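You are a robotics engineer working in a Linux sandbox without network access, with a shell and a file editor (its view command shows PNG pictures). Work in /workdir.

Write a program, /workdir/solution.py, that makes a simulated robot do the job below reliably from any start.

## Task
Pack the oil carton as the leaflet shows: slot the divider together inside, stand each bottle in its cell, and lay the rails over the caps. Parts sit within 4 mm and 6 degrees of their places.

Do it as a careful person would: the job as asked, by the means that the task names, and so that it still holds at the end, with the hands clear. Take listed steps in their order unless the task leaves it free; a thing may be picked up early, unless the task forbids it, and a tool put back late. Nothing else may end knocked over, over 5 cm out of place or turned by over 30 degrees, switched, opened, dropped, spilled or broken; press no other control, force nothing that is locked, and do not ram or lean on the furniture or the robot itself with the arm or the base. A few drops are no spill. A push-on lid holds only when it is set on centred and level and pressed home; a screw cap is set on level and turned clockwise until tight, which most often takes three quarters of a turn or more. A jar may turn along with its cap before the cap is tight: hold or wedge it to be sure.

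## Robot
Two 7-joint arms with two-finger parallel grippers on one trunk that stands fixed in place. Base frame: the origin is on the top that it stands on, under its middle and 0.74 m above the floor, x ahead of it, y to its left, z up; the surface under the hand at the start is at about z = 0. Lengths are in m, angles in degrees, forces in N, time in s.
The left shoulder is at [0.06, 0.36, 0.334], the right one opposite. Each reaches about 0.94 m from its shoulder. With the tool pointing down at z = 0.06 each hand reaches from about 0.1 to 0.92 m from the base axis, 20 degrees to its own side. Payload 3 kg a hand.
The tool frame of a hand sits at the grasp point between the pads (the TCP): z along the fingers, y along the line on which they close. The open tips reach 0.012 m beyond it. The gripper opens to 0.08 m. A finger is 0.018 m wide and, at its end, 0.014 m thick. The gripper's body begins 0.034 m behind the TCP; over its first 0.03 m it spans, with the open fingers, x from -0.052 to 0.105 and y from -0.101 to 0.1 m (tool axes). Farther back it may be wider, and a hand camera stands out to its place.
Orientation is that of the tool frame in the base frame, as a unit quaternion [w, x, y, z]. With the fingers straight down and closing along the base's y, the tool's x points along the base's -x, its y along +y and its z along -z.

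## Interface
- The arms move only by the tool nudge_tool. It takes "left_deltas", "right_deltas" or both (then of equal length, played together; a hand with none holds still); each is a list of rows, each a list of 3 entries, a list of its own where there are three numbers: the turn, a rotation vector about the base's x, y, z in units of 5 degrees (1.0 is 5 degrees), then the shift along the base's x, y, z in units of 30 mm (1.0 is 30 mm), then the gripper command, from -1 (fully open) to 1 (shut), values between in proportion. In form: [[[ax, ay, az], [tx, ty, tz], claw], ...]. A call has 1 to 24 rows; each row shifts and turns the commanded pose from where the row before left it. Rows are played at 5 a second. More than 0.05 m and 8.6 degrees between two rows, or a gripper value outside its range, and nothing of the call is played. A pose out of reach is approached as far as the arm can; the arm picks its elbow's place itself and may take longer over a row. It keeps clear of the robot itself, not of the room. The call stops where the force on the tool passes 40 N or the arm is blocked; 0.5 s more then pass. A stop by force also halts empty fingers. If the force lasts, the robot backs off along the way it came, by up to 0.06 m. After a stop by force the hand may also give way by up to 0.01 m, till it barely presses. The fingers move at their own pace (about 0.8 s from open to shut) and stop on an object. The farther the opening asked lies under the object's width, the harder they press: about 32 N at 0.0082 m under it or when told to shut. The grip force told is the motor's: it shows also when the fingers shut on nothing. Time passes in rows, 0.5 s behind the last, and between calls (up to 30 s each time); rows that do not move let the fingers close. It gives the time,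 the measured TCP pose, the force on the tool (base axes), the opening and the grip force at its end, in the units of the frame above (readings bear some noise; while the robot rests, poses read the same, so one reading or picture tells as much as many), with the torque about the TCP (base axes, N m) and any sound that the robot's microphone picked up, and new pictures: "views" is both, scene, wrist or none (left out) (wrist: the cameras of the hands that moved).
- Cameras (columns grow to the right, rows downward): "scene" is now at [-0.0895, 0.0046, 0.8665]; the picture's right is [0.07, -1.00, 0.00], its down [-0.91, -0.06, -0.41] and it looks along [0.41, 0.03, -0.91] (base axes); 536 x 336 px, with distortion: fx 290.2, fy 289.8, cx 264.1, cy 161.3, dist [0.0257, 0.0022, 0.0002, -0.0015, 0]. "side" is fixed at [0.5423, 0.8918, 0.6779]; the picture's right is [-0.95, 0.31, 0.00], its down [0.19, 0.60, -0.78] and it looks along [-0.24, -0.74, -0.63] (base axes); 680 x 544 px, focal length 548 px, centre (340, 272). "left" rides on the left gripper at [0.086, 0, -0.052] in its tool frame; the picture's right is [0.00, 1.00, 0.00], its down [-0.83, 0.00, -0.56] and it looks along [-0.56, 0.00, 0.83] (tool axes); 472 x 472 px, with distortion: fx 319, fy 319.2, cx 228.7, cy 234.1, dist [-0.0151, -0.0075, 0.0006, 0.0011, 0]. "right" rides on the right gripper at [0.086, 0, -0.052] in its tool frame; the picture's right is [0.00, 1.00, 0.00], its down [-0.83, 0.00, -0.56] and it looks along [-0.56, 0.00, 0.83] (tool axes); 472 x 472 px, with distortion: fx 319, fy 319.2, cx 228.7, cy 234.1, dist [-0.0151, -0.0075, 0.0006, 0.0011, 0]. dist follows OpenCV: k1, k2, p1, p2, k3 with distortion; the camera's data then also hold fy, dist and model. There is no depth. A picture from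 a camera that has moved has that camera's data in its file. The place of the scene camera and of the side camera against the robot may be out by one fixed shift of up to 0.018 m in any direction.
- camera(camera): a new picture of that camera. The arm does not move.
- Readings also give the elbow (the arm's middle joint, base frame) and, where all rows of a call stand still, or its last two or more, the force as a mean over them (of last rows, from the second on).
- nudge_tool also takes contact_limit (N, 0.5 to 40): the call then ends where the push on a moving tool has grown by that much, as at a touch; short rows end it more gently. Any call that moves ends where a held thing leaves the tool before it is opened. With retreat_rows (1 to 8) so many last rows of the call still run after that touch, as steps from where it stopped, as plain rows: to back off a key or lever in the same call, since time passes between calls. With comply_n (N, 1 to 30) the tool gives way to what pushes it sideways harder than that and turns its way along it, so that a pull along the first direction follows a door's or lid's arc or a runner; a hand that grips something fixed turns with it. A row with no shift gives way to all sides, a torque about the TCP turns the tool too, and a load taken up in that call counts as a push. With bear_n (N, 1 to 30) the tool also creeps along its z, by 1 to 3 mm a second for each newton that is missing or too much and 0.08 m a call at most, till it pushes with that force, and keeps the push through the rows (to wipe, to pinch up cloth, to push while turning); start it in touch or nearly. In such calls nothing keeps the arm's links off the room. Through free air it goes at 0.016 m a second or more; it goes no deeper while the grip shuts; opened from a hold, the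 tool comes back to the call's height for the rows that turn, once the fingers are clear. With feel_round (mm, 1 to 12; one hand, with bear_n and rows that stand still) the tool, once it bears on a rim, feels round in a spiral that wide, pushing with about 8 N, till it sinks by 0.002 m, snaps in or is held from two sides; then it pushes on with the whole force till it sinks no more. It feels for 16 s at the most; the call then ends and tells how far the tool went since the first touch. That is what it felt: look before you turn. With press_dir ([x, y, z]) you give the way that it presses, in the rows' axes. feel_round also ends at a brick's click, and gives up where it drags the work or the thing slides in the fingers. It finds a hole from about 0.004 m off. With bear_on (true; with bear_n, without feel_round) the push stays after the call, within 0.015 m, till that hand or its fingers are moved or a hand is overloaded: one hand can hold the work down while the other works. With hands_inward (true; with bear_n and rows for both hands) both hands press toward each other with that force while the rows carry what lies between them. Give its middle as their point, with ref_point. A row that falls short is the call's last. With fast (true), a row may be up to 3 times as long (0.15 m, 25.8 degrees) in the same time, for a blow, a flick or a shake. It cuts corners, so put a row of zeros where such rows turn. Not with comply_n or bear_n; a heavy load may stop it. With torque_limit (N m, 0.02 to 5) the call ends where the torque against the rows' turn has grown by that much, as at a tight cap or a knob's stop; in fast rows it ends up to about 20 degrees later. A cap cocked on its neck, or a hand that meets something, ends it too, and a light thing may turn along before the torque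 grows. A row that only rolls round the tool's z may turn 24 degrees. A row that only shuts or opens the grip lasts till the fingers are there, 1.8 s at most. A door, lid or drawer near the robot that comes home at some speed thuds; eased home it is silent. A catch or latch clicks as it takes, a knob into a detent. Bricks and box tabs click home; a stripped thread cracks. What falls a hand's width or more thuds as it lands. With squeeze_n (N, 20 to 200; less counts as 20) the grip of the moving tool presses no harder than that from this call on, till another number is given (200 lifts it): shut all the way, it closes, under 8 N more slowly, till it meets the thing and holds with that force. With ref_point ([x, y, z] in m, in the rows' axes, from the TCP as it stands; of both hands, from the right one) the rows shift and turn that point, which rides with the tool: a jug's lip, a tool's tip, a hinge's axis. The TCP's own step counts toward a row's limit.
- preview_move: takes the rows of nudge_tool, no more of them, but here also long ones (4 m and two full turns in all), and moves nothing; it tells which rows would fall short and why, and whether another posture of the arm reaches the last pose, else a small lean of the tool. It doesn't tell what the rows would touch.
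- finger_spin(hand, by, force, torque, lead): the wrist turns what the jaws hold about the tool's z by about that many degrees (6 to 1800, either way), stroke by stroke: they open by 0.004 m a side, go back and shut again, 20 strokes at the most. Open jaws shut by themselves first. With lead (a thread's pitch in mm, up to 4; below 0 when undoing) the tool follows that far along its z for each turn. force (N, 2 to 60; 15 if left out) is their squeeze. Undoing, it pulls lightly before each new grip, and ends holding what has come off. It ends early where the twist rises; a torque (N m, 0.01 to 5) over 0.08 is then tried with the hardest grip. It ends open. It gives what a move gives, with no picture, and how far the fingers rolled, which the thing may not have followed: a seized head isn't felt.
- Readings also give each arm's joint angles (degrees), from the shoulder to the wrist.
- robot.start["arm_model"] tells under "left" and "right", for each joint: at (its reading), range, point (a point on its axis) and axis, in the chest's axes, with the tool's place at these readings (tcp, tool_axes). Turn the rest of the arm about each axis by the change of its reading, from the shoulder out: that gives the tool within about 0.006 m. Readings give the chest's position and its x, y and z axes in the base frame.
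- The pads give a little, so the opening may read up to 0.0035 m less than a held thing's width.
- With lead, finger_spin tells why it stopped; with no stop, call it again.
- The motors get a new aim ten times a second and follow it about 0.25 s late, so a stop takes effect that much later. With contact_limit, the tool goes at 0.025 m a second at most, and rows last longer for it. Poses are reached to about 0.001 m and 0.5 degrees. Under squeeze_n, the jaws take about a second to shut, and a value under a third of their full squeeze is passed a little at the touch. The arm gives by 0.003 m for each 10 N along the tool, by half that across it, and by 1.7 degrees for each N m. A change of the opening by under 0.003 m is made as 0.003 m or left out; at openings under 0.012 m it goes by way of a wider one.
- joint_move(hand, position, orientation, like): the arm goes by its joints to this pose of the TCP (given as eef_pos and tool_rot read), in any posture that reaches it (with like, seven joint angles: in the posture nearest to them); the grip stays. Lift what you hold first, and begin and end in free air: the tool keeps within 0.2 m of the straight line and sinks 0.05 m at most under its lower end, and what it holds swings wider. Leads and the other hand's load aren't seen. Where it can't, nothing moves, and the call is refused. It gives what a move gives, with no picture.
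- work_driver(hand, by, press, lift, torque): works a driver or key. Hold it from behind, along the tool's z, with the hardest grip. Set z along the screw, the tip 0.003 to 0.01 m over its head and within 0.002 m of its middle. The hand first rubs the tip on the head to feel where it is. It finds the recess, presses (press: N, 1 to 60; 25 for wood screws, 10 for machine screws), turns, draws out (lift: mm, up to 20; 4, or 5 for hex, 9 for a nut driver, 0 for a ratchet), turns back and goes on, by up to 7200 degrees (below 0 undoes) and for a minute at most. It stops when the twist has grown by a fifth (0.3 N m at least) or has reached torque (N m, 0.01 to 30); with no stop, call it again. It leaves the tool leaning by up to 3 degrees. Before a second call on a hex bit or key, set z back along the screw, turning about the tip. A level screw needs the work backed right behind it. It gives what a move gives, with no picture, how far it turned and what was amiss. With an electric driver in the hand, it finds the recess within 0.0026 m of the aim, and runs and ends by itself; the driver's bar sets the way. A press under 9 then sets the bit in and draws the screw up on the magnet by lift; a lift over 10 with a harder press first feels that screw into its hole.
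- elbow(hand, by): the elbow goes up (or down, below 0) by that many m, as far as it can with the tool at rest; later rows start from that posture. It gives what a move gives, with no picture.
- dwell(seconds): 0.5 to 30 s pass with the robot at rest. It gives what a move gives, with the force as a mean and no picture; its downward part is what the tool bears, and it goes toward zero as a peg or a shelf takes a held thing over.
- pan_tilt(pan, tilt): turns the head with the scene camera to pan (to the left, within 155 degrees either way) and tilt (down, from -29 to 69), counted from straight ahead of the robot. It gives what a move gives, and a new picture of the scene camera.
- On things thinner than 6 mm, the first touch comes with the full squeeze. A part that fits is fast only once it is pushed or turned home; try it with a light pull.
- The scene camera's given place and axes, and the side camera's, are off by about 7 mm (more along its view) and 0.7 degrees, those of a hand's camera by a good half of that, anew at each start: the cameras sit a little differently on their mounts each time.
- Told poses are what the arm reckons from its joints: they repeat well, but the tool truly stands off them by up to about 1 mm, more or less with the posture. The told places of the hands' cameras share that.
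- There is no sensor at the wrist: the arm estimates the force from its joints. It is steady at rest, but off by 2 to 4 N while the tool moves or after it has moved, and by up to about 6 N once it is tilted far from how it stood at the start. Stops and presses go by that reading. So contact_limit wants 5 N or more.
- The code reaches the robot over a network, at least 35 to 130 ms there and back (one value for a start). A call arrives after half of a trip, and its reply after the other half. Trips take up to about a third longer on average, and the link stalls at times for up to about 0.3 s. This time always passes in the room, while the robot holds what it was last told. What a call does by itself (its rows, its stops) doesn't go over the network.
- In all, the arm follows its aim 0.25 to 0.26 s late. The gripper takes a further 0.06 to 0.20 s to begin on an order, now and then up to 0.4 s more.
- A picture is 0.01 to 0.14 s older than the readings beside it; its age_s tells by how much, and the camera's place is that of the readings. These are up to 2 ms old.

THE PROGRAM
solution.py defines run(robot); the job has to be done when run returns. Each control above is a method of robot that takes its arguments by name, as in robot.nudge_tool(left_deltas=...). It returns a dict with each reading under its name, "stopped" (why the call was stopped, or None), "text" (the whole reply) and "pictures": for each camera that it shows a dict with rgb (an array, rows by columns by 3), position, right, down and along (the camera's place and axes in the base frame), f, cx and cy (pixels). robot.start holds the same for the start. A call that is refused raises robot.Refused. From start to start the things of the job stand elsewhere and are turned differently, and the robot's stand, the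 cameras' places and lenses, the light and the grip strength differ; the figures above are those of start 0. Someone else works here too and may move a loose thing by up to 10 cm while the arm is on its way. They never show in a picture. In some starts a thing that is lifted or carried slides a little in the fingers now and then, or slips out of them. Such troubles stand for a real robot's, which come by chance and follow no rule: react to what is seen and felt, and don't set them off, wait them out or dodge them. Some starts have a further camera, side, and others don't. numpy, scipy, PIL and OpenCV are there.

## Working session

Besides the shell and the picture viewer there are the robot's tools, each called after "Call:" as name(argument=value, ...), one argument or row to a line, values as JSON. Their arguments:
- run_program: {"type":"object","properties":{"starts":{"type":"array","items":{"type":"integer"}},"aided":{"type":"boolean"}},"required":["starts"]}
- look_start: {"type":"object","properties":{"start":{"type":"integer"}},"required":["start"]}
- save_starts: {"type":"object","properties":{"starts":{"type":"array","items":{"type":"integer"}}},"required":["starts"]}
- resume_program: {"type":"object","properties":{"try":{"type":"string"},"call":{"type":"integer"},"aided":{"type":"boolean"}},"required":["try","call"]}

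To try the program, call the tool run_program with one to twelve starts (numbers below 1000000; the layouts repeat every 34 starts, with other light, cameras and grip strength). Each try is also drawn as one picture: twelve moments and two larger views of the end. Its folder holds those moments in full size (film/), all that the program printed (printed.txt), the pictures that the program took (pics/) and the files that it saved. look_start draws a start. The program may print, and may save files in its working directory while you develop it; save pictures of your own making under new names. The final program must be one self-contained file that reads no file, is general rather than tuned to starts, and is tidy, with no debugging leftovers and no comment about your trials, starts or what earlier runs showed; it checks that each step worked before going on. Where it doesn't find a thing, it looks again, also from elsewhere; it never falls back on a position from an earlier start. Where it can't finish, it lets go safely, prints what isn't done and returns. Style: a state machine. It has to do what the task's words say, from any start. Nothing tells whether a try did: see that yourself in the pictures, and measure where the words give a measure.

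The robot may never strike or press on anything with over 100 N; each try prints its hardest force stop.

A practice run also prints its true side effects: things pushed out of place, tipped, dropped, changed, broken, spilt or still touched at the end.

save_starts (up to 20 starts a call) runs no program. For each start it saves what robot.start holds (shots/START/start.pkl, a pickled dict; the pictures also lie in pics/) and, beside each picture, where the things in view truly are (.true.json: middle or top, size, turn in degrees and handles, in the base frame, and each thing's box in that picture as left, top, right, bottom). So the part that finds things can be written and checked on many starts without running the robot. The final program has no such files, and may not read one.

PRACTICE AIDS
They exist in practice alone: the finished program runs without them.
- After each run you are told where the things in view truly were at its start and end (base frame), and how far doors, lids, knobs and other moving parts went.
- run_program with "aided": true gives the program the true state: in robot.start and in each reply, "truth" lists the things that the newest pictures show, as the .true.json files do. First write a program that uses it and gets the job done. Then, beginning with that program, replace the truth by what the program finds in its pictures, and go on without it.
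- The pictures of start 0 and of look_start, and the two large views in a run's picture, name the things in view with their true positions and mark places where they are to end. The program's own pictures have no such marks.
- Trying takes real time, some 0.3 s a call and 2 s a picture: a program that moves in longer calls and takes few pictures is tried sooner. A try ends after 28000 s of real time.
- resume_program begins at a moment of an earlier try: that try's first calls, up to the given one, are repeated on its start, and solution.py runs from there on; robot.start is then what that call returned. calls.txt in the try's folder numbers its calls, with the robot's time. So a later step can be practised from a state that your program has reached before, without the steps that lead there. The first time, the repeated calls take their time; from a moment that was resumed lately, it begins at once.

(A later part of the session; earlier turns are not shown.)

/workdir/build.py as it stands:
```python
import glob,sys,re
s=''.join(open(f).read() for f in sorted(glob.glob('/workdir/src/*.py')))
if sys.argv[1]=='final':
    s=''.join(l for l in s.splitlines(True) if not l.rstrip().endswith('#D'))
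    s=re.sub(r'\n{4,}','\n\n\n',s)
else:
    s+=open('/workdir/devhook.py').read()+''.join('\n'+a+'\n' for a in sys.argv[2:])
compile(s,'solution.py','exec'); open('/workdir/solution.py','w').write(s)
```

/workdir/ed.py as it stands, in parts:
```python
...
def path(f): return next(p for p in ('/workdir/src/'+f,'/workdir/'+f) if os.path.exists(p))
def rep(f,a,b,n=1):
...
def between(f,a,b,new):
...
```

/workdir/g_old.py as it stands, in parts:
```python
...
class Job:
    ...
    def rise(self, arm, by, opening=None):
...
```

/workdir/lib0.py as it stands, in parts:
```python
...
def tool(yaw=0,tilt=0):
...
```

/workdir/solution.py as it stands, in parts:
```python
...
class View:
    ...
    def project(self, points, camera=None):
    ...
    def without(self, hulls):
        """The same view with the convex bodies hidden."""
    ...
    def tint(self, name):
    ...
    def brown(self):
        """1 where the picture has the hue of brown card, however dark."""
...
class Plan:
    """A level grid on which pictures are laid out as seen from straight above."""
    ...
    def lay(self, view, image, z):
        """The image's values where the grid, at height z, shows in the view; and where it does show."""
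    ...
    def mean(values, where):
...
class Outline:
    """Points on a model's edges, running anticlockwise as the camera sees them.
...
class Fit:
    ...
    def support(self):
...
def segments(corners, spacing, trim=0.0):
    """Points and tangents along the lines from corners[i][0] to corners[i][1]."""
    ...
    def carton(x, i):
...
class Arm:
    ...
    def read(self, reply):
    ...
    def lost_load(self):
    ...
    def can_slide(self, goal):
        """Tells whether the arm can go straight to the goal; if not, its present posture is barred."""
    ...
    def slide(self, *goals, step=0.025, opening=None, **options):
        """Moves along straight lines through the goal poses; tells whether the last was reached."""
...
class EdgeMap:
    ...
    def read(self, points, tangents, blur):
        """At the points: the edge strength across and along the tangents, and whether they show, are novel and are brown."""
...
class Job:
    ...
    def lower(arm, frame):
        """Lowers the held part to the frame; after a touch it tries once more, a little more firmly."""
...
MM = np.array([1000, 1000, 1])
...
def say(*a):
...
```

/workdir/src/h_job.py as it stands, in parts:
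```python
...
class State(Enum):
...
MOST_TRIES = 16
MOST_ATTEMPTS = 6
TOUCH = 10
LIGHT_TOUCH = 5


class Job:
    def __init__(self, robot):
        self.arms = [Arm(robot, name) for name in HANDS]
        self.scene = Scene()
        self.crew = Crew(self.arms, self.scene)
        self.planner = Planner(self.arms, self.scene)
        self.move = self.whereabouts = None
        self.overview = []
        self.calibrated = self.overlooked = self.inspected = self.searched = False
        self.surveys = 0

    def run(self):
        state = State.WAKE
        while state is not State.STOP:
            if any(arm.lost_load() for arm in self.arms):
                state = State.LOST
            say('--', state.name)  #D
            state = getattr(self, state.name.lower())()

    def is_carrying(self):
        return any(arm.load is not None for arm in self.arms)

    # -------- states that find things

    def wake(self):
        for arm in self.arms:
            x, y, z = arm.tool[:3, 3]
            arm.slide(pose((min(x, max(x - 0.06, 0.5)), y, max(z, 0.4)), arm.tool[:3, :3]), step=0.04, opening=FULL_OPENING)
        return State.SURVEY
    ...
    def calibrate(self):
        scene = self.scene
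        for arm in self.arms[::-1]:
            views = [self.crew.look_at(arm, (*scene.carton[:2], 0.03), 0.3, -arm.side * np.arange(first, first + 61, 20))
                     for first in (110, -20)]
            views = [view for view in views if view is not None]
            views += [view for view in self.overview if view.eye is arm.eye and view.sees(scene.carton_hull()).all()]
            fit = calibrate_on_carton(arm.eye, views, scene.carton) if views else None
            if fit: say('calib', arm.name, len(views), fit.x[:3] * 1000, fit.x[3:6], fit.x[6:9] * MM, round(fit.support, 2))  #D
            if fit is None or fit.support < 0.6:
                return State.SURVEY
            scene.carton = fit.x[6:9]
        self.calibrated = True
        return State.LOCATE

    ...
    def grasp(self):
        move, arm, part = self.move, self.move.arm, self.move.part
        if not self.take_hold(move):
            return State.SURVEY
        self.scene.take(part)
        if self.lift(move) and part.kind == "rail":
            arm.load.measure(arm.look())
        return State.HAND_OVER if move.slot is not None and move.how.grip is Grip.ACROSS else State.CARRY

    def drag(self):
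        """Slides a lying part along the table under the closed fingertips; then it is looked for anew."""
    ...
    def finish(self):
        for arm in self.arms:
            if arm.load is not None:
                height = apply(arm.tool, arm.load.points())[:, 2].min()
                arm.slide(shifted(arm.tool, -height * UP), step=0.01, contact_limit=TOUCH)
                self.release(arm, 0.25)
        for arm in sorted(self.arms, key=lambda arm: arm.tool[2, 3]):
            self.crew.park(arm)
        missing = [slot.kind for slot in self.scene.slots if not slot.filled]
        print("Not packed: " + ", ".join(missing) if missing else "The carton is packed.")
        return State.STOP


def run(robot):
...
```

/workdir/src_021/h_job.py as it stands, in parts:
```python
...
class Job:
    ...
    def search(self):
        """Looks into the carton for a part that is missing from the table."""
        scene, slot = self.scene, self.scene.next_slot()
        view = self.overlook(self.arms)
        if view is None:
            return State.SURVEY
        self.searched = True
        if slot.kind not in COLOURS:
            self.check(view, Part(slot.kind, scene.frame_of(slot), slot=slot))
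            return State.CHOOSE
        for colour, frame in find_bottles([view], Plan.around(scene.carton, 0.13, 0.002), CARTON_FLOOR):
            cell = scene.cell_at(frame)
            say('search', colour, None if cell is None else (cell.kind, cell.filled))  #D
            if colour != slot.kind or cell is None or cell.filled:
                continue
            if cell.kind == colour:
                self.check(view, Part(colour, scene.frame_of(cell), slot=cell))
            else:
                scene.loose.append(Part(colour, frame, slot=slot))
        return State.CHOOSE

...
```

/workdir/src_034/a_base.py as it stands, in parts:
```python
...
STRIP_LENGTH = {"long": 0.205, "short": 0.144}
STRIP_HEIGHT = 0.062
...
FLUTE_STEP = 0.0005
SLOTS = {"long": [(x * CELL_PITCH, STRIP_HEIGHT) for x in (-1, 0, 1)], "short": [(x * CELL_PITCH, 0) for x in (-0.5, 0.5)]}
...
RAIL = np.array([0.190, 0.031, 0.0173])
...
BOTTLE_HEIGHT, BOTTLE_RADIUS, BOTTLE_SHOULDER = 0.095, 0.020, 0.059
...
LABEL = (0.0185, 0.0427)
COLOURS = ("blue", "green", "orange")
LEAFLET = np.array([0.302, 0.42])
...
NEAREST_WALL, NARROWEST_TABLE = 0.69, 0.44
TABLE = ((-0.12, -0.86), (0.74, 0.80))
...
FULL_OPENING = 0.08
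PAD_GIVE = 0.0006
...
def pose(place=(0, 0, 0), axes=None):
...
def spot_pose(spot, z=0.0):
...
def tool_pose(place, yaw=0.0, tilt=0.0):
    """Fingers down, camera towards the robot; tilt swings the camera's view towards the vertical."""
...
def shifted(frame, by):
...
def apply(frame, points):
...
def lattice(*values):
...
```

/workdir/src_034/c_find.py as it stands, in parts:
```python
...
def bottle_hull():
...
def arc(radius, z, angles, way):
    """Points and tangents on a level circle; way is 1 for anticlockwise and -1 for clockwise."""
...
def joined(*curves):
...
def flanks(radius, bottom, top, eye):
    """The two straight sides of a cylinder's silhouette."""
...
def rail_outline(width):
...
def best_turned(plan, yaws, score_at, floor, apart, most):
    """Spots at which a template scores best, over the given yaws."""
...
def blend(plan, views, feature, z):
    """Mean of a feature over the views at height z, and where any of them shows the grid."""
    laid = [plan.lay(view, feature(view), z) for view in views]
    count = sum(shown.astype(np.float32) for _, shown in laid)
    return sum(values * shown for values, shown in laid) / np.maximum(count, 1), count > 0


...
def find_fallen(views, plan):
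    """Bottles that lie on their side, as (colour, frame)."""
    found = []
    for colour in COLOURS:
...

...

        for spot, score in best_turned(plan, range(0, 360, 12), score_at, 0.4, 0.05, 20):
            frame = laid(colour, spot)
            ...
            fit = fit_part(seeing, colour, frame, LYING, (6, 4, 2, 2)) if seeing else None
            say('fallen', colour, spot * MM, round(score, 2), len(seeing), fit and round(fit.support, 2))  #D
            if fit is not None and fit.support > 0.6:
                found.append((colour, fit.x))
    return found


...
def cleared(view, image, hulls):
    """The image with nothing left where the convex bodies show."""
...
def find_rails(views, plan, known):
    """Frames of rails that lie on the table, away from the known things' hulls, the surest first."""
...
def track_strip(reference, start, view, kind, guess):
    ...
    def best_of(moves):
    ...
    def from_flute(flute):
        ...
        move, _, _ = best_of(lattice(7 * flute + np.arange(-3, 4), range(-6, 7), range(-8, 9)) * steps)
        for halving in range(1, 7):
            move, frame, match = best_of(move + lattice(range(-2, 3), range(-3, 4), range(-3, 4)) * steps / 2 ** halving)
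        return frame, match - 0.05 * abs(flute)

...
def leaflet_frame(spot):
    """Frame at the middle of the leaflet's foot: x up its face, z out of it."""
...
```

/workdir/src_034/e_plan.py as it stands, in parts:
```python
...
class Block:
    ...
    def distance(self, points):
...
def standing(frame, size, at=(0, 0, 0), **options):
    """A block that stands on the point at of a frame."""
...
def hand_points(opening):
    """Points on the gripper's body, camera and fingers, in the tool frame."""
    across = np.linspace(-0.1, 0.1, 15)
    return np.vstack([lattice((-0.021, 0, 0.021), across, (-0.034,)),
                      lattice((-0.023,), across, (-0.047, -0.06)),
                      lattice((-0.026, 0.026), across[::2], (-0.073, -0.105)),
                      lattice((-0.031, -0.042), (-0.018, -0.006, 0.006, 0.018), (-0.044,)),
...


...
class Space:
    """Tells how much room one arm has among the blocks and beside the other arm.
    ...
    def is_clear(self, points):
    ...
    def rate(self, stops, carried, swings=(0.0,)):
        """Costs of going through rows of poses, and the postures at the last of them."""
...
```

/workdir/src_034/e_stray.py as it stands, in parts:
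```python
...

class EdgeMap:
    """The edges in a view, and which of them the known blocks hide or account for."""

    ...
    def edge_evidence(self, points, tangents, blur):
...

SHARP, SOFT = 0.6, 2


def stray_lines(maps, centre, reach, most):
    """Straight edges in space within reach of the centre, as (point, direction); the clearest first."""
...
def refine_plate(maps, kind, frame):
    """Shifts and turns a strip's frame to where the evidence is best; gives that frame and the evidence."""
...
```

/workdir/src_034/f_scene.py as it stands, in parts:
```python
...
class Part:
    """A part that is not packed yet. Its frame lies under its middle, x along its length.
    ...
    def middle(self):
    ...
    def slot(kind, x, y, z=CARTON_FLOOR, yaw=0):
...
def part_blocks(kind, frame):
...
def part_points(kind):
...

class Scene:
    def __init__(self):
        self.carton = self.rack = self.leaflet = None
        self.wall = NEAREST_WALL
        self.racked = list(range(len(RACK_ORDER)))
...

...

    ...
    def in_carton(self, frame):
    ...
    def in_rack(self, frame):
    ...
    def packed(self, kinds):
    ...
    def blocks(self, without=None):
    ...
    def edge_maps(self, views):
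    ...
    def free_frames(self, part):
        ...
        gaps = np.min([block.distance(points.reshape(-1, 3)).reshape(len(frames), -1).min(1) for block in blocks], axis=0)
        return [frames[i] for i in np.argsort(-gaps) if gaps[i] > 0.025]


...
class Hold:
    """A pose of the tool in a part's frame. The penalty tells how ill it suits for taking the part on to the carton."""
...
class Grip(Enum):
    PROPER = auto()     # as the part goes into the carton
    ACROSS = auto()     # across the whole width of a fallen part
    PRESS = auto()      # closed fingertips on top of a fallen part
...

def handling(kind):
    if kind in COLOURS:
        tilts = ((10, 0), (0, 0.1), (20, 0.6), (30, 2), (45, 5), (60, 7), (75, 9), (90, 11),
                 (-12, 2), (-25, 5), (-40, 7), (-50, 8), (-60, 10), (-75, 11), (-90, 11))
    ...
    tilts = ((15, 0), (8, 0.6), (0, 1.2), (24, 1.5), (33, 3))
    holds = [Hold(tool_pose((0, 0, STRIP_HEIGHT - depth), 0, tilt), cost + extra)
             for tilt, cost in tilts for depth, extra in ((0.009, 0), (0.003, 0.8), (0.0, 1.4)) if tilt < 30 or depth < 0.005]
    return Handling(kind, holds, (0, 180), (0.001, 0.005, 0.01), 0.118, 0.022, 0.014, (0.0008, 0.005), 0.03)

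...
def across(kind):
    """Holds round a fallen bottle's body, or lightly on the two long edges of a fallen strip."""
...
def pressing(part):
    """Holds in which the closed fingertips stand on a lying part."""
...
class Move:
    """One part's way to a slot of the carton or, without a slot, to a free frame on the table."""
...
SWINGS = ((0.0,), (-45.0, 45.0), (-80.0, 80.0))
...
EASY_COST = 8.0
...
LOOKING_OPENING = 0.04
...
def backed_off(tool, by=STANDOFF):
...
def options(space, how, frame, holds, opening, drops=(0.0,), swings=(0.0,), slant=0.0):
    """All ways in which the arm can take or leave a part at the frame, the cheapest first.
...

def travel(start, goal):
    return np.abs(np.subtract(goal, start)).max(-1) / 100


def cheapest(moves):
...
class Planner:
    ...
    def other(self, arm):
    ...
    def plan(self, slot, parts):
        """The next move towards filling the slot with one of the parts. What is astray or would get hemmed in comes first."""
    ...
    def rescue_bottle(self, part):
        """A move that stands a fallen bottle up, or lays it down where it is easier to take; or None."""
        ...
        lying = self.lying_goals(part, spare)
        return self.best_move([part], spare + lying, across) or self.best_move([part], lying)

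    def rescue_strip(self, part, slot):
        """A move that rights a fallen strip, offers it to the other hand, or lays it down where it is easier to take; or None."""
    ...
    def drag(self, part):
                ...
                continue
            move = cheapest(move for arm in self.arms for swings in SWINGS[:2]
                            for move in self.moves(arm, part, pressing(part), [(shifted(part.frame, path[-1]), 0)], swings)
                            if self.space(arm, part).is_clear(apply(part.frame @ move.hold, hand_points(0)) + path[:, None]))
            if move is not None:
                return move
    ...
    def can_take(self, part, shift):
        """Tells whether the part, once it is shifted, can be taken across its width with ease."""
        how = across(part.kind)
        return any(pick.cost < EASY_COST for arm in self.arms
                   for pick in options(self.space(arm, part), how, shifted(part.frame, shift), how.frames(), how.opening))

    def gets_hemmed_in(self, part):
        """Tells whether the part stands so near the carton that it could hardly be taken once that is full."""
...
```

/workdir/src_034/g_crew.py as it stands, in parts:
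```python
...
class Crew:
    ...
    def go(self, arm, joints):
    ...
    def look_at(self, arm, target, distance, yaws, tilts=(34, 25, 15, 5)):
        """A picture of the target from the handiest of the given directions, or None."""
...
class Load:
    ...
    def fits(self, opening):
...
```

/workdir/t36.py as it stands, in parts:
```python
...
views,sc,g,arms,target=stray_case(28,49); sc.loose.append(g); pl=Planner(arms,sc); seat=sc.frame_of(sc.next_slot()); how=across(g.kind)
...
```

```bash
cd /workdir && cat > lint.py <<'EOF'
import ast,re,collections
s=open('solution.py').read(); t=ast.parse(s)
words=collections.Counter(re.findall(r'[A-Za-z_]\w*',s))
states={m.lower() for m in re.findall(r'^    ([A-Z_]+) = auto',s,re.M)}
for n in ast.walk(t):
    if isinstance(n,(ast.FunctionDef,ast.ClassDef)) and words[n.name]<2 and n.name not in states|{'__init__'}: print('unused def',n.name)
    if isinstance(n,ast.FunctionDef):
        st={x.id for x in ast.walk(n) if isinstance(x,ast.Name) and isinstance(x.ctx,ast.Store)}|{a.arg for a in n.args.args}
        ld={x.id for x in ast.walk(n) if isinstance(x,ast.Name) and isinstance(x.ctx,ast.Load)}
        u=st-ld-{'_','self'}
        if u: print('unused in',n.name,u)
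top={n.name for n in t.body if isinstance(n,(ast.FunctionDef,ast.ClassDef))}
for n in ast.walk(t):
    if isinstance(n,ast.FunctionDef):
        st={x.id for x in ast.walk(n) if isinstance(x,ast.Name) and isinstance(x.ctx,ast.Store)}|{a.arg for a in n.args.args}
        if st&top: print('shadow',n.name,st&top)
for n in t.body:
    if isinstance(n,ast.Assign):
        for x in ast.walk(n.targets[0]):
            if isinstance(x,ast.Name) and words[x.id]<2: print('unused const',x.id)
    if isinstance(n,(ast.Import,ast.ImportFrom)):
        for a in n.names:
            if words[(a.asname or a.name)]<2: print('unused import',a.name)
for a in set(re.findall(r'self\.(\w+)',s)):
    if len(re.findall(r'\.'+a+r'\b',s))<2 and words[a]<2: print('attr',a)
L=s.splitlines(); print(len(L),'lines', {k:sum(len(l)>k for l in L) for k in (120,125,130,135)})
import sys
for i,l in enumerate(L):
    if len(l)>int(sys.argv[1]): print(i+1,len(l),l)
EOF
python build.py final && python lint.py 125; grep -n "say\|keep(\|logged\|dev_run\|_look" solution.py | head
```

```text
unused in find_fallen {'score'}
shadow blend {'laid'}
shadow hand_points {'across'}
shadow plate_scores {'across'}
shadow read {'across'}
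shadow edge_evidence {'across'}
2678 lines {120: 57, 125: 24, 130: 7, 135: 3}
522 129     yield Outline(view, view.whiteness, *joined(*(arc(BOTTLE_RADIUS, z, facing, way) for z, way in zip(LABEL, (1, -1)))), pixels)
525 128         yield Outline(view, tint, *joined(*(flanks(BOTTLE_RADIUS, *band, eye) for band in bands)), pixels, 0.015, tolerance=1.5)
555 132                 yield Outline(view, tint, *rail_outline(view.opening + PAD_GIVE if held else RAIL[1]), pixels, 0.025, tolerance=2.3)
621 151     merits = [score(fit) * min(1, fit.seen.mean() / max(fits[0].seen.mean(), 0.1)) - 0.06 * (i > 0) - 0.08 * (i >= near) for i, fit in enumerate(fits)]
632 127         views = [view.without([apply(frame, bottle_hull()) for kind, frame in fallen if kind == colour]) for view in all_views]
637 126             score = np.minimum(plan.mean(top, disc) - 0.5 * np.maximum(plan.mean(top, rim), 0), 5 * plan.mean(shoulder, disc))
909 129     outlines = [Outline(view, view.tint("paper"), *edges, lambda at, points, v=view: v.project(apply(leaflet_frame(at), points)),
1313 126         depth, self.novel = (cv2.resize(np.float32(image), view.raw.shape[1::-1], interpolation=cv2.INTER_NEAREST) * view.free
1563 131             blocks += [standing(leaflet_frame(self.leaflet), (LEAFLET[0], width, depth), (LEAFLET[0] / 2, 0, -depth), margin=0.007)
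1602 133         frames = np.array([spot_pose(spot) for spot in lattice(np.arange(0.2, 0.56, 0.025), np.arange(-0.6, leftmost, 0.025), yaws)])
1660 126              for tilt, cost in tilts for depth, extra in ((0.009, 0), (0.003, 0.8), (0.0, 1.4)) if tilt < 30 or depth < 0.005]
1694 140         axis, places = part.frame[:3, 0], part.middle() + np.outer((-0.44, -0.3, 0, 0.3, 0.44), STRIP_LENGTH[part.kind] * part.frame[:3, 0])
1697 127     return replace(handling(part.kind), holds=holds, turns=(0,), drops=(0,), opening=0, release=0, sink=0.012, grip=Grip.PRESS)
1820 128                     yield Move(cost + extra + hold.cost + hold.penalty * self.scene.in_carton(goal), arm, part, how, pick, goal)
1856 127             costs = [pick.cost for arm in self.arms for pick in options(self.space(arm, part), how, frame, holds, how.opening)]
1862 126         """The next move towards filling the slot with one of the parts. What is astray or would get hemmed in comes first."""
1883 127                 move = (self.rescue_bottle(part) if part.kind in COLOURS else self.rescue_strip(part, slot)) or self.drag(part)
1893 130         """A move that rights a fallen strip, offers it to the other hand, or lays it down where it is easier to take; or None."""
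1914 137         reach = [self.space(taker, move.part).rate([frames @ spot_pose((0, 0, yaw)) @ how.holds[0].frame], hand)[0] for yaw in how.turns]
1918 129             onward = cheapest(replace(move, cost=costs[i] + pick.cost + how.holds[pick.hold].cost, arm=taker, how=how, pick=pick)
2035 126         goals = np.array([tool_pose(target, yaw, tilt) @ pose(-mount[:3, 3] - distance * mount[:3, 2]) for yaw, tilt in ways])
2336 126         """Looks from all round for a strip that has fallen: where it was last known, or else where the survey hints at it."""
2443 130         """Takes the fingers the last stretch to the hold, and on till they touch if they are to; tells whether they are there."""
2502 131         if not (self.crew.go(giver, posture) and self.crew.travel(taker, pick.joints) and taker.can_slide(pick.frame @ onward.hold)
```

```bash
cd /workdir && python lint.py 120 | awk '$2<=125' | tail -n +7 | cut -d' ' -f3-
```

```text
        gaps = np.stack([np.hypot(x, y) - half[0], z - half[2]] if self.rounded else [x - half[0], y - half[1], z - half[2]])
        """Postures with plenty of room: upright ones, and ones above and beside the start, the goal and their middle."""
        """At the points: the edge strength across and along the tangents, and whether they show, are novel and are brown."""
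    lines = list(zip(corners, np.roll(corners, -1, 0))) + [((x, 0, z), (x, 0, STRIP_HEIGHT / 2)) for x, z in SLOTS[kind]]
        total += edges.edge_evidence(points @ axes + origins, tangents @ axes, blur).sum(1) * np.minimum(0.4 + 4 * facing, 1)
        leftmost = max([NARROWEST_TABLE - 0.1, self.carton[1], self.rack[1]] + [other.frame[1, 3] for other in self.loose])
        gaps = np.min([block.distance(points.reshape(-1, 3)).reshape(len(frames), -1).min(1) for block in blocks], axis=0)
    holds = [Hold(shifted(hold.frame, (along, 0, 0)), hold.cost + 60 * abs(along)) for hold in how.holds for along in places]
        holds = [Hold(tool_pose((0, 0, z), 0, tilt) @ pose((0, 0, -0.005)), 100 * abs(z - 0.035), 10 * (not 0 < tilt < 80))
    return replace(how, holds=holds, opening=0.076, release=0.076, width=(0.058, 0.064), clasp=0.06, squeeze=20, sink=0.009)
                rest = [place.cost + travel(pick.joints, place.joints) for place in places if used[place.hold] == pick.hold]
        urgent = [part for part in self.scene.loose if part.astray or slot.kind in COLOURS and self.gets_hemmed_in(part)]
        moves = [Move(pick.cost + how.holds[pick.hold].cost + how.holds[pick.hold].penalty, arm, part, how, pick, seat, slot)
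                              for pick in options(space, how, frames[i], how.frames(), how.opening) if pick.hold in usable)
        space = Space(giver, taker.chain, gripping[0], self.scene.blocks(onward.part) + part_blocks(onward.part.kind, frame))
                            for move in self.moves(arm, part, pressing(part), [(shifted(part.frame, path[-1]), 0)], swings)
                            if self.space(arm, part).is_clear(apply(part.frame @ move.hold, hand_points(0)) + path[:, None]))
                   for pick in options(self.space(arm, part), how, shifted(part.frame, shift), how.frames(), how.opening))
            if 0 < distance(other) < 0.25 and other.kind not in STRIP_LENGTH and other.slot is None and not other.set_aside:
        """The held bottle's or rail's frame by comparing fits to the view and to the reference, and the fit's support."""
    """Frames of a strip over its seat: one corner dips into its groove and goes up against the wall, then the other follows.
            arm.slide(pose((min(x, max(x - 0.06, 0.5)), y, max(z, 0.4)), arm.tool[:3, :3]), step=0.04, opening=FULL_OPENING)
            views = [self.crew.look_at(arm, (*scene.carton[:2], 0.03), 0.3, -arm.side * np.arange(first, first + 61, 20))
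        parts += [Part("rail", frame) for frame in find_rails(views, Plan(*TABLE, 0.003), known) if not scene.in_rack(frame)]
        """Looks into the carton for a part that is missing from the table; for a strip, every other time from all round."""
        return part.frame if close or refine_plate(self.scene.edge_maps([view]), part.kind, part.frame)[1] > 0.05 else None
            places.sort(key=lambda place: place.cost + travel(arm.joints, place.joints) - 12 * inward @ place.frame[:3, 0])
```

```bash
cd /workdir && export OMP_NUM_THREADS=1 && cat > p.py <<'EOF'
from ed import *
import re
F='c_find.py'
rep(F,'''    yield Outline(view, view.whiteness, *joined(*(arc(BOTTLE_RADIUS, z, facing, way) for z, way in zip(LABEL, (1, -1)))), pixels)
    if out > 4:
        bands = (0, LABEL[0]), (LABEL[1], BOTTLE_SHOULDER)
        yield Outline(view, tint, *joined(*(flanks(BOTTLE_RADIUS, *band, eye) for band in bands)), pixels, 0.015, tolerance=1.5)
''','''    label = joined(*(arc(BOTTLE_RADIUS, z, facing, way) for z, way in zip(LABEL, (1, -1))))
    yield Outline(view, view.whiteness, *label, pixels)
    if out > 4:
        sides = joined(*(flanks(BOTTLE_RADIUS, *band, eye) for band in ((0, LABEL[0]), (LABEL[1], BOTTLE_SHOULDER))))
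        yield Outline(view, tint, *sides, pixels, 0.015, tolerance=1.5)
''')
rep(F,'''                yield Outline(view, tint, *rail_outline(view.opening + PAD_GIVE if held else RAIL[1]), pixels, 0.025, tolerance=2.3)
''','''                width = view.opening + PAD_GIVE if held else RAIL[1]
                yield Outline(view, tint, *rail_outline(width), pixels, 0.025, tolerance=2.3)
''')
rep(F,'''    merits = [score(fit) * min(1, fit.seen.mean() / max(fits[0].seen.mean(), 0.1)) - 0.06 * (i > 0) - 0.08 * (i >= near) for i, fit in enumerate(fits)]
''','''    merits = [score(fit) * min(1, fit.seen.mean() / max(fits[0].seen.mean(), 0.1)) - 0.06 * (i > 0) - 0.08 * (i >= near)
              for i, fit in enumerate(fits)]
''')
rep(F,'''        views = [view.without([apply(frame, bottle_hull()) for kind, frame in fallen if kind == colour]) for view in all_views]
''','''        lying = [apply(frame, bottle_hull()) for kind, frame in fallen if kind == colour]
        views = [view.without(lying) for view in all_views]
''')
rep(F,'''            score = np.minimum(plan.mean(top, disc) - 0.5 * np.maximum(plan.mean(top, rim), 0), 5 * plan.mean(shoulder, disc))
''','''            cap = plan.mean(top, disc) - 0.5 * np.maximum(plan.mean(top, rim), 0)
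            score = np.minimum(cap, 5 * plan.mean(shoulder, disc))
''')
rep(F,'''    outlines = [Outline(view, view.tint("paper"), *edges, lambda at, points, v=view: v.project(apply(leaflet_frame(at), points)),
                        0.015, tolerance=2.5) for view in views]
''','''    outlines = [Outline(view, view.tint("paper"), *edges, least_step=0.015, tolerance=2.5,
                        pixels=lambda at, points, v=view: v.project(apply(leaflet_frame(at), points)))
                for view in views]
''')
rep(F,'''    laid = [plan.lay(view, feature(view), z) for view in views]
    count = sum(shown.astype(np.float32) for _, shown in laid)
    return sum(values * shown for values, shown in laid) / np.maximum(count, 1), count > 0
''','''    layers = [plan.lay(view, feature(view), z) for view in views]
    count = sum(shown.astype(np.float32) for _, shown in layers)
    return sum(values * shown for values, shown in layers) / np.maximum(count, 1), count > 0
''')
rep(F,'for spot, score in best_turned(plan, range(0, 360, 12), score_at, 0.4, 0.05, 20):','for spot, _ in best_turned(plan, range(0, 360, 12), score_at, 0.4, 0.05, 20):')
rep(F,'''            say('fallen', colour, spot * MM, round(score, 2), len(seeing), fit and round(fit.support, 2))  #D
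''','''            if fit and fit.support > 0.5: say('fallen', colour, spot * MM, round(_, 2), len(seeing), fit and round(fit.support, 2))  #D
''')
F='e_plan.py'
rep(F,'''        gaps = np.stack([np.hypot(x, y) - half[0], z - half[2]] if self.rounded else [x - half[0], y - half[1], z - half[2]])
''','''        level = [np.hypot(x, y) - half[0]] if self.rounded else [x - half[0], y - half[1]]
        gaps = np.stack(level + [z - half[2]])
''')
rep(F,'"""Postures with plenty of room: upright ones, and ones above and beside the start, the goal and their middle."""','"""Roomy postures: upright ones, and ones above and beside the start, the goal and their middle."""')
rep(F,'''    across = np.linspace(-0.1, 0.1, 15)
    return np.vstack([lattice((-0.021, 0, 0.021), across, (-0.034,)),
                      lattice((-0.023,), across, (-0.047, -0.06)),
                      lattice((-0.026, 0.026), across[::2], (-0.073, -0.105)),''','''    breadth = np.linspace(-0.1, 0.1, 15)
    return np.vstack([lattice((-0.021, 0, 0.021), breadth, (-0.034,)),
                      lattice((-0.023,), breadth, (-0.047, -0.06)),
                      lattice((-0.026, 0.026), breadth[::2], (-0.073, -0.105)),''')
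F='e_stray.py'
rep(F,'''SHARP, SOFT = 0.6, 2


''','')
rep(F,'''class EdgeMap:''','''# Blurs, in pixels, at which edges are read.
SHARP, SOFT = 0.6, 2


class EdgeMap:''')
rep(F,'''        depth, self.novel = (cv2.resize(np.float32(image), view.raw.shape[1::-1], interpolation=cv2.INTER_NEAREST) * view.free
''','''        size = view.raw.shape[1::-1]
        depth, self.novel = (cv2.resize(np.float32(image), size, interpolation=cv2.INTER_NEAREST) * view.free
''')
rep(F,'"""At the points: the edge strength across and along the tangents, and whether they show, are novel and are brown."""','"""At the points: the contrast across and along the tangents, and whether they show, are novel and are brown."""')
rep(F,'''    lines = list(zip(corners, np.roll(corners, -1, 0))) + [((x, 0, z), (x, 0, STRIP_HEIGHT / 2)) for x, z in SLOTS[kind]]
    points, tangents = segments(lines, spacing, 0.004)
''','''    slots = [((x, 0, z), (x, 0, STRIP_HEIGHT / 2)) for x, z in SLOTS[kind]]
    points, tangents = segments(list(zip(corners, np.roll(corners, -1, 0))) + slots, spacing, 0.004)
''')
rep(F,'''        total += edges.edge_evidence(points @ axes + origins, tangents @ axes, blur).sum(1) * np.minimum(0.4 + 4 * facing, 1)
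''','''        evidence = edges.edge_evidence(points @ axes + origins, tangents @ axes, blur).sum(1)
        total += evidence * np.minimum(0.4 + 4 * facing, 1)
''')
F='f_scene.py'
rep(F,'''            blocks += [standing(leaflet_frame(self.leaflet), (LEAFLET[0], width, depth), (LEAFLET[0] / 2, 0, -depth), margin=0.007)
''','''            face = leaflet_frame(self.leaflet)
            blocks += [standing(face, (LEAFLET[0], width, depth), (LEAFLET[0] / 2, 0, -depth), margin=0.007)
''')
between(F,'        leftmost = max([NARROWEST','        return [frames[i] for i','''        leftmost = max(NARROWEST_TABLE - 0.1, self.carton[1], self.rack[1], *(item.frame[1, 3] for item in self.loose))
        spots = lattice(np.arange(0.2, 0.56, 0.025), np.arange(-0.6, leftmost, 0.025), yaws)
        frames = np.array([spot_pose(spot) for spot in spots])
        points = part_points(part.kind)[::2] @ frames[:, :3, :3].swapaxes(1, 2) + frames[:, None, :3, 3]
        gaps = np.min([block.distance(points.reshape(-1, 3)).reshape(len(frames), -1).min(1) for block in blocks], 0)
''')
rep(F,'''    holds = [Hold(tool_pose((0, 0, STRIP_HEIGHT - depth), 0, tilt), cost + extra)
             for tilt, cost in tilts for depth, extra in ((0.009, 0), (0.003, 0.8), (0.0, 1.4)) if tilt < 30 or depth < 0.005]
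''','''    depths = ((0.009, 0), (0.003, 0.8), (0.0, 1.4))
    holds = [Hold(tool_pose((0, 0, STRIP_HEIGHT - depth), 0, tilt), cost + extra)
             for tilt, cost in tilts for depth, extra in depths if tilt < 30 or depth < 0.005]
''')
rep(F,'''    holds = [Hold(shifted(hold.frame, (along, 0, 0)), hold.cost + 60 * abs(along)) for hold in how.holds for along in places]
''','''    holds = [Hold(shifted(hold.frame, (along, 0, 0)), hold.cost + 60 * abs(along))
             for hold in how.holds for along in places]
''')
rep(F,'''        holds = [Hold(tool_pose((0, 0, z), 0, tilt) @ pose((0, 0, -0.005)), 100 * abs(z - 0.035), 10 * (not 0 < tilt < 80))
                 for z, tilt in lattice((0.012, 0.03, 0.047), (50, 70, 90, 110, 130, -50, -70, -90, -110, -130))]
''','''        shallow = pose((0, 0, -0.005))
        holds = [Hold(tool_pose((0, 0, z), 0, tilt) @ shallow, 100 * abs(z - 0.035), 10 * (not 0 < tilt < 80))
                 for z, tilt in lattice((0.012, 0.03, 0.047), (50, 70, 90, 110, 130, -50, -70, -90, -110, -130))]
''')
rep(F,'''    return replace(how, holds=holds, opening=0.076, release=0.076, width=(0.058, 0.064), clasp=0.06, squeeze=20, sink=0.009)
''','''    return replace(how, holds=holds, opening=0.076, release=0.076, width=(0.058, 0.064),
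                   clasp=0.06, squeeze=20, sink=0.009)
''')
rep(F,'''        axis, places = part.frame[:3, 0], part.middle() + np.outer((-0.44, -0.3, 0, 0.3, 0.44), STRIP_LENGTH[part.kind] * part.frame[:3, 0])
''','''        axis = part.frame[:3, 0]
        places = part.middle() + np.outer((-0.44, -0.3, 0, 0.3, 0.44), STRIP_LENGTH[part.kind] * axis)
''')
rep(F,'''    return replace(handling(part.kind), holds=holds, turns=(0,), drops=(0,), opening=0, release=0, sink=0.012, grip=Grip.PRESS)
''','''    return replace(handling(part.kind), holds=holds, turns=(0,), drops=(0,), opening=0, release=0,
                   sink=0.012, grip=Grip.PRESS)
''')
rep(F,'''                rest = [place.cost + travel(pick.joints, place.joints) for place in places if used[place.hold] == pick.hold]
''','''                rest = [place.cost + travel(pick.joints, place.joints)
                        for place in places if used[place.hold] == pick.hold]
''')
rep(F,'''                    yield Move(cost + extra + hold.cost + hold.penalty * self.scene.in_carton(goal), arm, part, how, pick, goal)
''','''                    cost += extra + hold.cost + hold.penalty * self.scene.in_carton(goal)
                    yield Move(cost, arm, part, how, pick, goal)
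''')
rep(F,'''            costs = [pick.cost for arm in self.arms for pick in options(self.space(arm, part), how, frame, holds, how.opening)]
''','''            costs = [pick.cost for arm in self.arms
                     for pick in options(self.space(arm, part), how, frame, holds, how.opening)]
''')
rep(F,'''"""The next move towards filling the slot with one of the parts. What is astray or would get hemmed in comes first."""
        urgent = [part for part in self.scene.loose if part.astray or slot.kind in COLOURS and self.gets_hemmed_in(part)]
''','''"""The next move towards filling the slot with one of the parts. What is astray or gets hemmed in goes first."""
        urgent = [part for part in self.scene.loose
                  if part.astray or slot.kind in COLOURS and self.gets_hemmed_in(part)]
''')
rep(F,'''                move = (self.rescue_bottle(part) if part.kind in COLOURS else self.rescue_strip(part, slot)) or self.drag(part)
''','''                rescue = self.rescue_bottle(part) if part.kind in COLOURS else self.rescue_strip(part, slot)
                move = rescue or self.drag(part)
''')
rep(F,'"""A move that rights a fallen strip, offers it to the other hand, or lays it down where it is easier to take; or None."""','"""A move that rights a fallen strip, offers it to the other hand, or lays it down more handily; or None."""')
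rep(F,'''        moves = [Move(pick.cost + how.holds[pick.hold].cost + how.holds[pick.hold].penalty, arm, part, how, pick, seat, slot)
''','''        extras = [hold.cost + hold.penalty for hold in how.holds]
        moves = [Move(pick.cost + extras[pick.hold], arm, part, how, pick, seat, slot)
''')
rep(F,'''        reach = [self.space(taker, move.part).rate([frames @ spot_pose((0, 0, yaw)) @ how.holds[0].frame], hand)[0] for yaw in how.turns]
''','''        reach = [self.space(taker, move.part).rate([frames @ spot_pose((0, 0, yaw)) @ how.holds[0].frame], hand)[0]
                 for yaw in how.turns]
''')
rep(F,'''            onward = cheapest(replace(move, cost=costs[i] + pick.cost + how.holds[pick.hold].cost, arm=taker, how=how, pick=pick)
                              for pick in options(space, how, frames[i], how.frames(), how.opening) if pick.hold in usable)
''','''            picks = [pick for pick in options(space, how, frames[i], how.frames(), how.opening) if pick.hold in usable]
            onward = cheapest(replace(move, arm=taker, how=how, pick=pick,
                                      cost=costs[i] + pick.cost + how.holds[pick.hold].cost) for pick in picks)
''')
rep(F,'''        space = Space(giver, taker.chain, gripping[0], self.scene.blocks(onward.part) + part_blocks(onward.part.kind, frame))
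        hand = hand_points(FULL_OPENING)
''','''        blocks = self.scene.blocks(onward.part) + part_blocks(onward.part.kind, frame)
        space, hand = Space(giver, taker.chain, gripping[0], blocks), hand_points(FULL_OPENING)
''')
rep(F,'''            move = cheapest(move for arm in self.arms for swings in SWINGS[:2]
                            for move in self.moves(arm, part, pressing(part), [(shifted(part.frame, path[-1]), 0)], swings)
                            if self.space(arm, part).is_clear(apply(part.frame @ move.hold, hand_points(0)) + path[:, None]))
''','''            goals, hand = [(shifted(part.frame, path[-1]), 0)], hand_points(0)
            move = cheapest(move for arm in self.arms for swings in SWINGS[:2]
                            for move in self.moves(arm, part, pressing(part), goals, swings)
                            if self.space(arm, part).is_clear(apply(part.frame @ move.hold, hand) + path[:, None]))
''')
rep(F,'''        how = across(part.kind)
        return any(pick.cost < EASY_COST for arm in self.arms
                   for pick in options(self.space(arm, part), how, shifted(part.frame, shift), how.frames(), how.opening))
''','''        how, frame = across(part.kind), shifted(part.frame, shift)
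        return any(pick.cost < EASY_COST for arm in self.arms
                   for pick in options(self.space(arm, part), how, frame, how.frames(), how.opening))
''')
rep(F,'''            if 0 < distance(other) < 0.25 and other.kind not in STRIP_LENGTH and other.slot is None and not other.set_aside:
''','''            movable = other.kind not in STRIP_LENGTH and other.slot is None and not other.set_aside
            if movable and 0 < distance(other) < 0.25:
''')
F='g_crew.py'
rep(F,'''        goals = np.array([tool_pose(target, yaw, tilt) @ pose(-mount[:3, 3] - distance * mount[:3, 2]) for yaw, tilt in ways])
''','''        back = pose(-mount[:3, 3] - distance * mount[:3, 2])
        goals = np.array([tool_pose(target, yaw, tilt) @ back for yaw, tilt in ways])
''')
rep(F,'''"""The held bottle's or rail's frame by comparing fits to the view and to the reference, and the fit's support."""''','''"""The held bottle's or rail's frame, by comparing fits to the view and to the reference, and its score."""''')
rep(F,'''"""Frames of a strip over its seat: one corner dips into its groove and goes up against the wall, then the other follows.
''','''"""Frames of a strip over its seat: one corner dips into its groove and touches the wall, then the other follows.
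''')
F='h_job.py'
rep(F,'''            arm.slide(pose((min(x, max(x - 0.06, 0.5)), y, max(z, 0.4)), arm.tool[:3, :3]), step=0.04, opening=FULL_OPENING)
''','''            clear = pose((min(x, max(x - 0.06, 0.5)), y, max(z, 0.4)), arm.tool[:3, :3])
            arm.slide(clear, step=0.04, opening=FULL_OPENING)
''')
rep(F,'''        scene = self.scene
        for arm in self.arms[::-1]:
            views = [self.crew.look_at(arm, (*scene.carton[:2], 0.03), 0.3, -arm.side * np.arange(first, first + 61, 20))
                     for first in (110, -20)]
''','''        """Finds each camera's place on its mount from the carton, seen from two sides."""
        scene = self.scene
        for arm in self.arms[::-1]:
            sides = [-arm.side * np.arange(first, first + 61, 20) for first in (110, -20)]
            views = [self.crew.look_at(arm, (*scene.carton[:2], 0.03), 0.3, yaws) for yaws in sides]
''')
rep(F,'''        parts += [Part("rail", frame) for frame in find_rails(views, Plan(*TABLE, 0.003), known) if not scene.in_rack(frame)]
''','''        rails = find_rails(views, Plan(*TABLE, 0.003), known)
        parts += [Part("rail", frame) for frame in rails if not scene.in_rack(frame)]
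''')
rep(F,'"""Looks into the carton for a part that is missing from the table; for a strip, every other time from all round."""','"""Looks into the carton for a part that is missing from the table."""')
rep(F,'"""Looks from all round for a strip that has fallen: where it was last known, or else where the survey hints at it."""','"""Looks from all round for a fallen strip: where it was last known, or else where the survey hints at it."""')
rep(F,'''        return part.frame if close or refine_plate(self.scene.edge_maps([view]), part.kind, part.frame)[1] > 0.05 else None
''','''        confirmed = close or refine_plate(self.scene.edge_maps([view]), part.kind, part.frame)[1] > 0.05
        return part.frame if confirmed else None
''')
rep(F,'"""Takes the fingers the last stretch to the hold, and on till they touch if they are to; tells whether they are there."""','"""Takes the fingers the last stretch to the hold, or on till they touch; tells whether they are there."""')
rep(F,'''        if not (self.crew.go(giver, posture) and self.crew.travel(taker, pick.joints) and taker.can_slide(pick.frame @ onward.hold)
                and taker.slide(backed_off(pick.frame @ onward.hold), opening=LOOKING_OPENING)):
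''','''        grip = pick.frame @ onward.hold
        if not (self.crew.go(giver, posture) and self.crew.travel(taker, pick.joints)
                and taker.can_slide(grip) and taker.slide(backed_off(grip), opening=LOOKING_OPENING)):
''')
rep(F,'''            places.sort(key=lambda place: place.cost + travel(arm.joints, place.joints) - 12 * inward @ place.frame[:3, 0])
''','''            places.sort(key=lambda way: way.cost + travel(arm.joints, way.joints) - 12 * inward @ way.frame[:3, 0])
''')
# docstrings of the states
for name,doc in dict(wake='Opens the hands and takes them up into free air.',
   choose='Plans the next move, in the order of the leaflet.',
   grasp='Grips the part and lifts it.',
   insert='Measures the held part and the carton once more, and guides the part down into its slot.',
   set_down='Leaves the held part on the table, where it can be taken better.',
   verify='Looks whether the part that was let go sits in its slot.',
   finish='Sets down what is still held and takes the hands clear.').items():
    rep(F,'    def %s(self):\n'%name,'    def %s(self):\n        """%s"""\n'%(name,doc))
between(F,'    def run(self):','    def is_carrying','''    def run(self):
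        state, faults = State.WAKE, 0
        while state is not State.STOP:
            if any(arm.lost_load() for arm in self.arms):
                state = State.LOST
            say('--', state.name)  #D
            try:
                state = getattr(self, state.name.lower())()
            except (self.refused, ValueError) as fault:
                say('CRASH', traceback.format_exc())  #D
                print(f"The step {state.name} failed: {fault}")
                faults += 1
                state = State.SURVEY if faults < MOST_FAULTS else State.FINISH if faults == MOST_FAULTS else State.STOP
        missing = [slot.kind for slot in self.scene.slots if not slot.filled]
        print("Not packed: " + ", ".join(missing) if missing else "The carton is packed.")

''')
rep(F,'''        missing = [slot.kind for slot in self.scene.slots if not slot.filled]
        print("Not packed: " + ", ".join(missing) if missing else "The carton is packed.")
        return State.STOP
''','''        return State.STOP
''')
rep(F,'MOST_ATTEMPTS = 6\n','MOST_ATTEMPTS = 6\nMOST_FAULTS = 4\n')
rep(F,'''        self.scene = Scene()
''','''        self.refused = robot.Refused
        self.scene = Scene()
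''')
rep(F,'''class Job:
''','''class Job:
    """The state machine. Each state is the method of its name, which returns the next state."""

''')
rep('f_scene.py','''class Scene:
''','''class Scene:
    """Where the carton, the rack, the leaflet and the loose parts are, and which slots are filled."""

''')
rep('f_scene.py','def handling(kind):\n','def handling(kind):\n    """How a part is held on its way into the carton."""\n')
rep('f_scene.py','def travel(start, goal):\n','def travel(start, goal):\n    """Cost of going from one posture to another."""\n')
import glob
for f in sorted(glob.glob('src/*.py')):
    s=open(f).read()
    s=re.sub(r'(?<![\w.])(?<!def )travel\(','detour(',s).replace('\ndef travel(','\ndef detour(')
    s=re.sub(r'(?<![\w.])across\((?=kind|part)','astride(',s).replace(', across)',', astride)').replace('Grip.ACROSS','Grip.ASTRIDE').replace('    ACROSS = auto()     #','    ASTRIDE = auto()    #')
    if not f.endswith('a_base.py'): s='\n\n'+s.lstrip('\n')
    open(f,'w').write(s.rstrip('\n')+'\n')
EOF
python p.py && python build.py final && python lint.py 120 && grep -n "across\b\|astride\|detour" solution.py | grep -v '"""' | cut -c1-150
```

```text
2733 lines {120: 6, 125: 0, 130: 0, 135: 0}
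30 123 SLOTS = {"long": [(x * CELL_PITCH, STRIP_HEIGHT) for x in (-1, 0, 1)], "short": [(x * CELL_PITCH, 0) for x in (-0.5, 0.5)]}
701 123     """The carton's spot: the best fit of its outline where it was last seen or at a large brown or dark patch; or None."""
733 123     card, shown = blend(plan, views, lambda v: cleared(v, np.clip(v.tint("card") / 0.6, 0, 1) * v.brown(), known), RAIL[2])
811 123     return frames[i] @ pose(((best[i] + shift[i] - scores.shape[1] // 2) * FLUTE_STEP, 0, 0)), scores[i, best[i]] + rise[i]
849 121             move, frame, match = best_of(move + lattice(range(-2, 3), range(-3, 4), range(-3, 4)) * steps / 2 ** halving)
1003 125         """Postures with the upper arm upright, where the first and the third joint can trade turns with the tool at rest."""
1339:        across, along = (np.sqrt(np.maximum(energy, 0)) for energy in (xx + yy - along, along))
1341:        return across / (across + 0.02), along / (along + 0.02), shown, novel, brown
1344:        across, along, shown, novel, _ = self.read(points, tangents, blur)
1345:        evidence = across - 0.4 * along - 0.3
1394:        across, along, shown, _, brown = edges.read(face @ axes + origins, axes[:, :1], SHARP)
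1395:        even = np.minimum(0.1, 0.45 - np.maximum(across, along)) - 0.3 * np.abs(brown - (kind == "long"))
1635:    ASTRIDE = auto()    # across the whole width of a fallen part
1690:def astride(kind):
1798:def detour(start, goal):
1839:                rest = [place.cost + detour(pick.joints, place.joints)
1843:                    cost = pick.cost + min(rest) + 0.7 * detour(arm.joints, pick.joints) + 2 * part.failures
1877:        how, goals = astride(part.kind), []
1918:        return self.best_move([part], spare + lying, astride) or self.best_move([part], lying)
1922:        seat, how = self.scene.frame_of(slot), astride(part.kind)
1932:        return self.best_move([part], self.lying_goals(part, self.spare_goals(part)), astride) if moves else None
1985:        how, frame = astride(part.kind), shifted(part.frame, shift)
2071:        costs += detour(arm.joints, joints) + [0.08 * abs(tilts[0] - tilt) for _, tilt in ways]
2578:            places.sort(key=lambda way: way.cost + detour(arm.joints, way.joints) - 12 * inward @ way.frame[:3, 0])
```

```bash
cd /workdir && export OMP_NUM_THREADS=1 && sed -i 's/\bdetour(/way_cost(/g' src/*.py && cat > p.py <<'EOF'
from ed import *
rep('a_base.py','''for x in (-1, 0, 1)], "short": [(x''','''for x in (-1, 0, 1)],
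         "short": [(x''')
F='c_find.py'
rep(F,'''"""The carton's spot: the best fit of its outline where it was last seen or at a large brown or dark patch; or None."""''','''"""The spot where the carton's outline fits best: where it was last seen or at a brown or dark patch; or None."""''')
rep(F,'''    card, shown = blend(plan, views, lambda v: cleared(v, np.clip(v.tint("card") / 0.6, 0, 1) * v.brown(), known), RAIL[2])
''','''    def bright_card(view):
        return cleared(view, np.clip(view.tint("card") / 0.6, 0, 1) * view.brown(), known)

    card, shown = blend(plan, views, bright_card, RAIL[2])
''')
rep(F,'''    return frames[i] @ pose(((best[i] + shift[i] - scores.shape[1] // 2) * FLUTE_STEP, 0, 0)), scores[i, best[i]] + rise[i]
''','''    along = (best[i] + shift[i] - scores.shape[1] // 2) * FLUTE_STEP
    return frames[i] @ pose((along, 0, 0)), scores[i, best[i]] + rise[i]
''')
rep(F,'''        for halving in range(1, 7):
            move, frame, match = best_of(move + lattice(range(-2, 3), range(-3, 4), range(-3, 4)) * steps / 2 ** halving)
''','''        nearby = lattice(range(-2, 3), range(-3, 4), range(-3, 4)) * steps
        for halving in range(1, 7):
            move, frame, match = best_of(move + nearby / 2 ** halving)
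''')
rep('d_arm.py','"""Postures with the upper arm upright, where the first and the third joint can trade turns with the tool at rest."""','"""Postures with the upper arm upright, where the first and third joints trade turns with the tool at rest."""')
EOF
python p.py && python build.py final && python lint.py 120 && grep -n "^\s*#" solution.py | cut -c1-140 && python build.py dev && cp -r src src_035
```

```text
2739 lines {120: 0, 125: 0, 130: 0, 135: 0}
18:# ---------------------------------------------------------------- the parts
48:# Weights on white-balanced RGB that make the named surface stand out from the table.
57:# ---------------------------------------------------------------- the robot
69:# ---------------------------------------------------------------- geometry
142:# ---------------------------------------------------------------- pictures
295:# ---------------------------------------------------------------- fitting outlines to edges
456:# ---------------------------------------------------------------- finding the parts
458:# How far a part may shift (x, y, z) and turn (about x, y, z) from where it is expected.
466:# How far, in pixels, edges are sought in the rounds of a fit.
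940:# ---------------------------------------------------------------- the arms
1121:# ---------------------------------------------------------------- keeping clear
1175:# The table, the side wall, the room's back, the shelves, the head's mast and the arms' feet.
1316:# ---------------------------------------------------------------- finding a strip that has come to lie anyhow
1318:# Blurs, in pixels, at which edges are read.
1436:# ---------------------------------------------------------------- what is known of the table
1629:# ---------------------------------------------------------------- choosing grips
2022:# ---------------------------------------------------------------- moving about
2089:# ---------------------------------------------------------------- measuring parts close by
2178:# ---------------------------------------------------------------- ways into the carton
2214:# ---------------------------------------------------------------- the job
2279:    # -------- states that find things
2442:    # -------- states that fetch one part
2593:    # -------- states that leave one part
2683:    # -------- states that check the work
```

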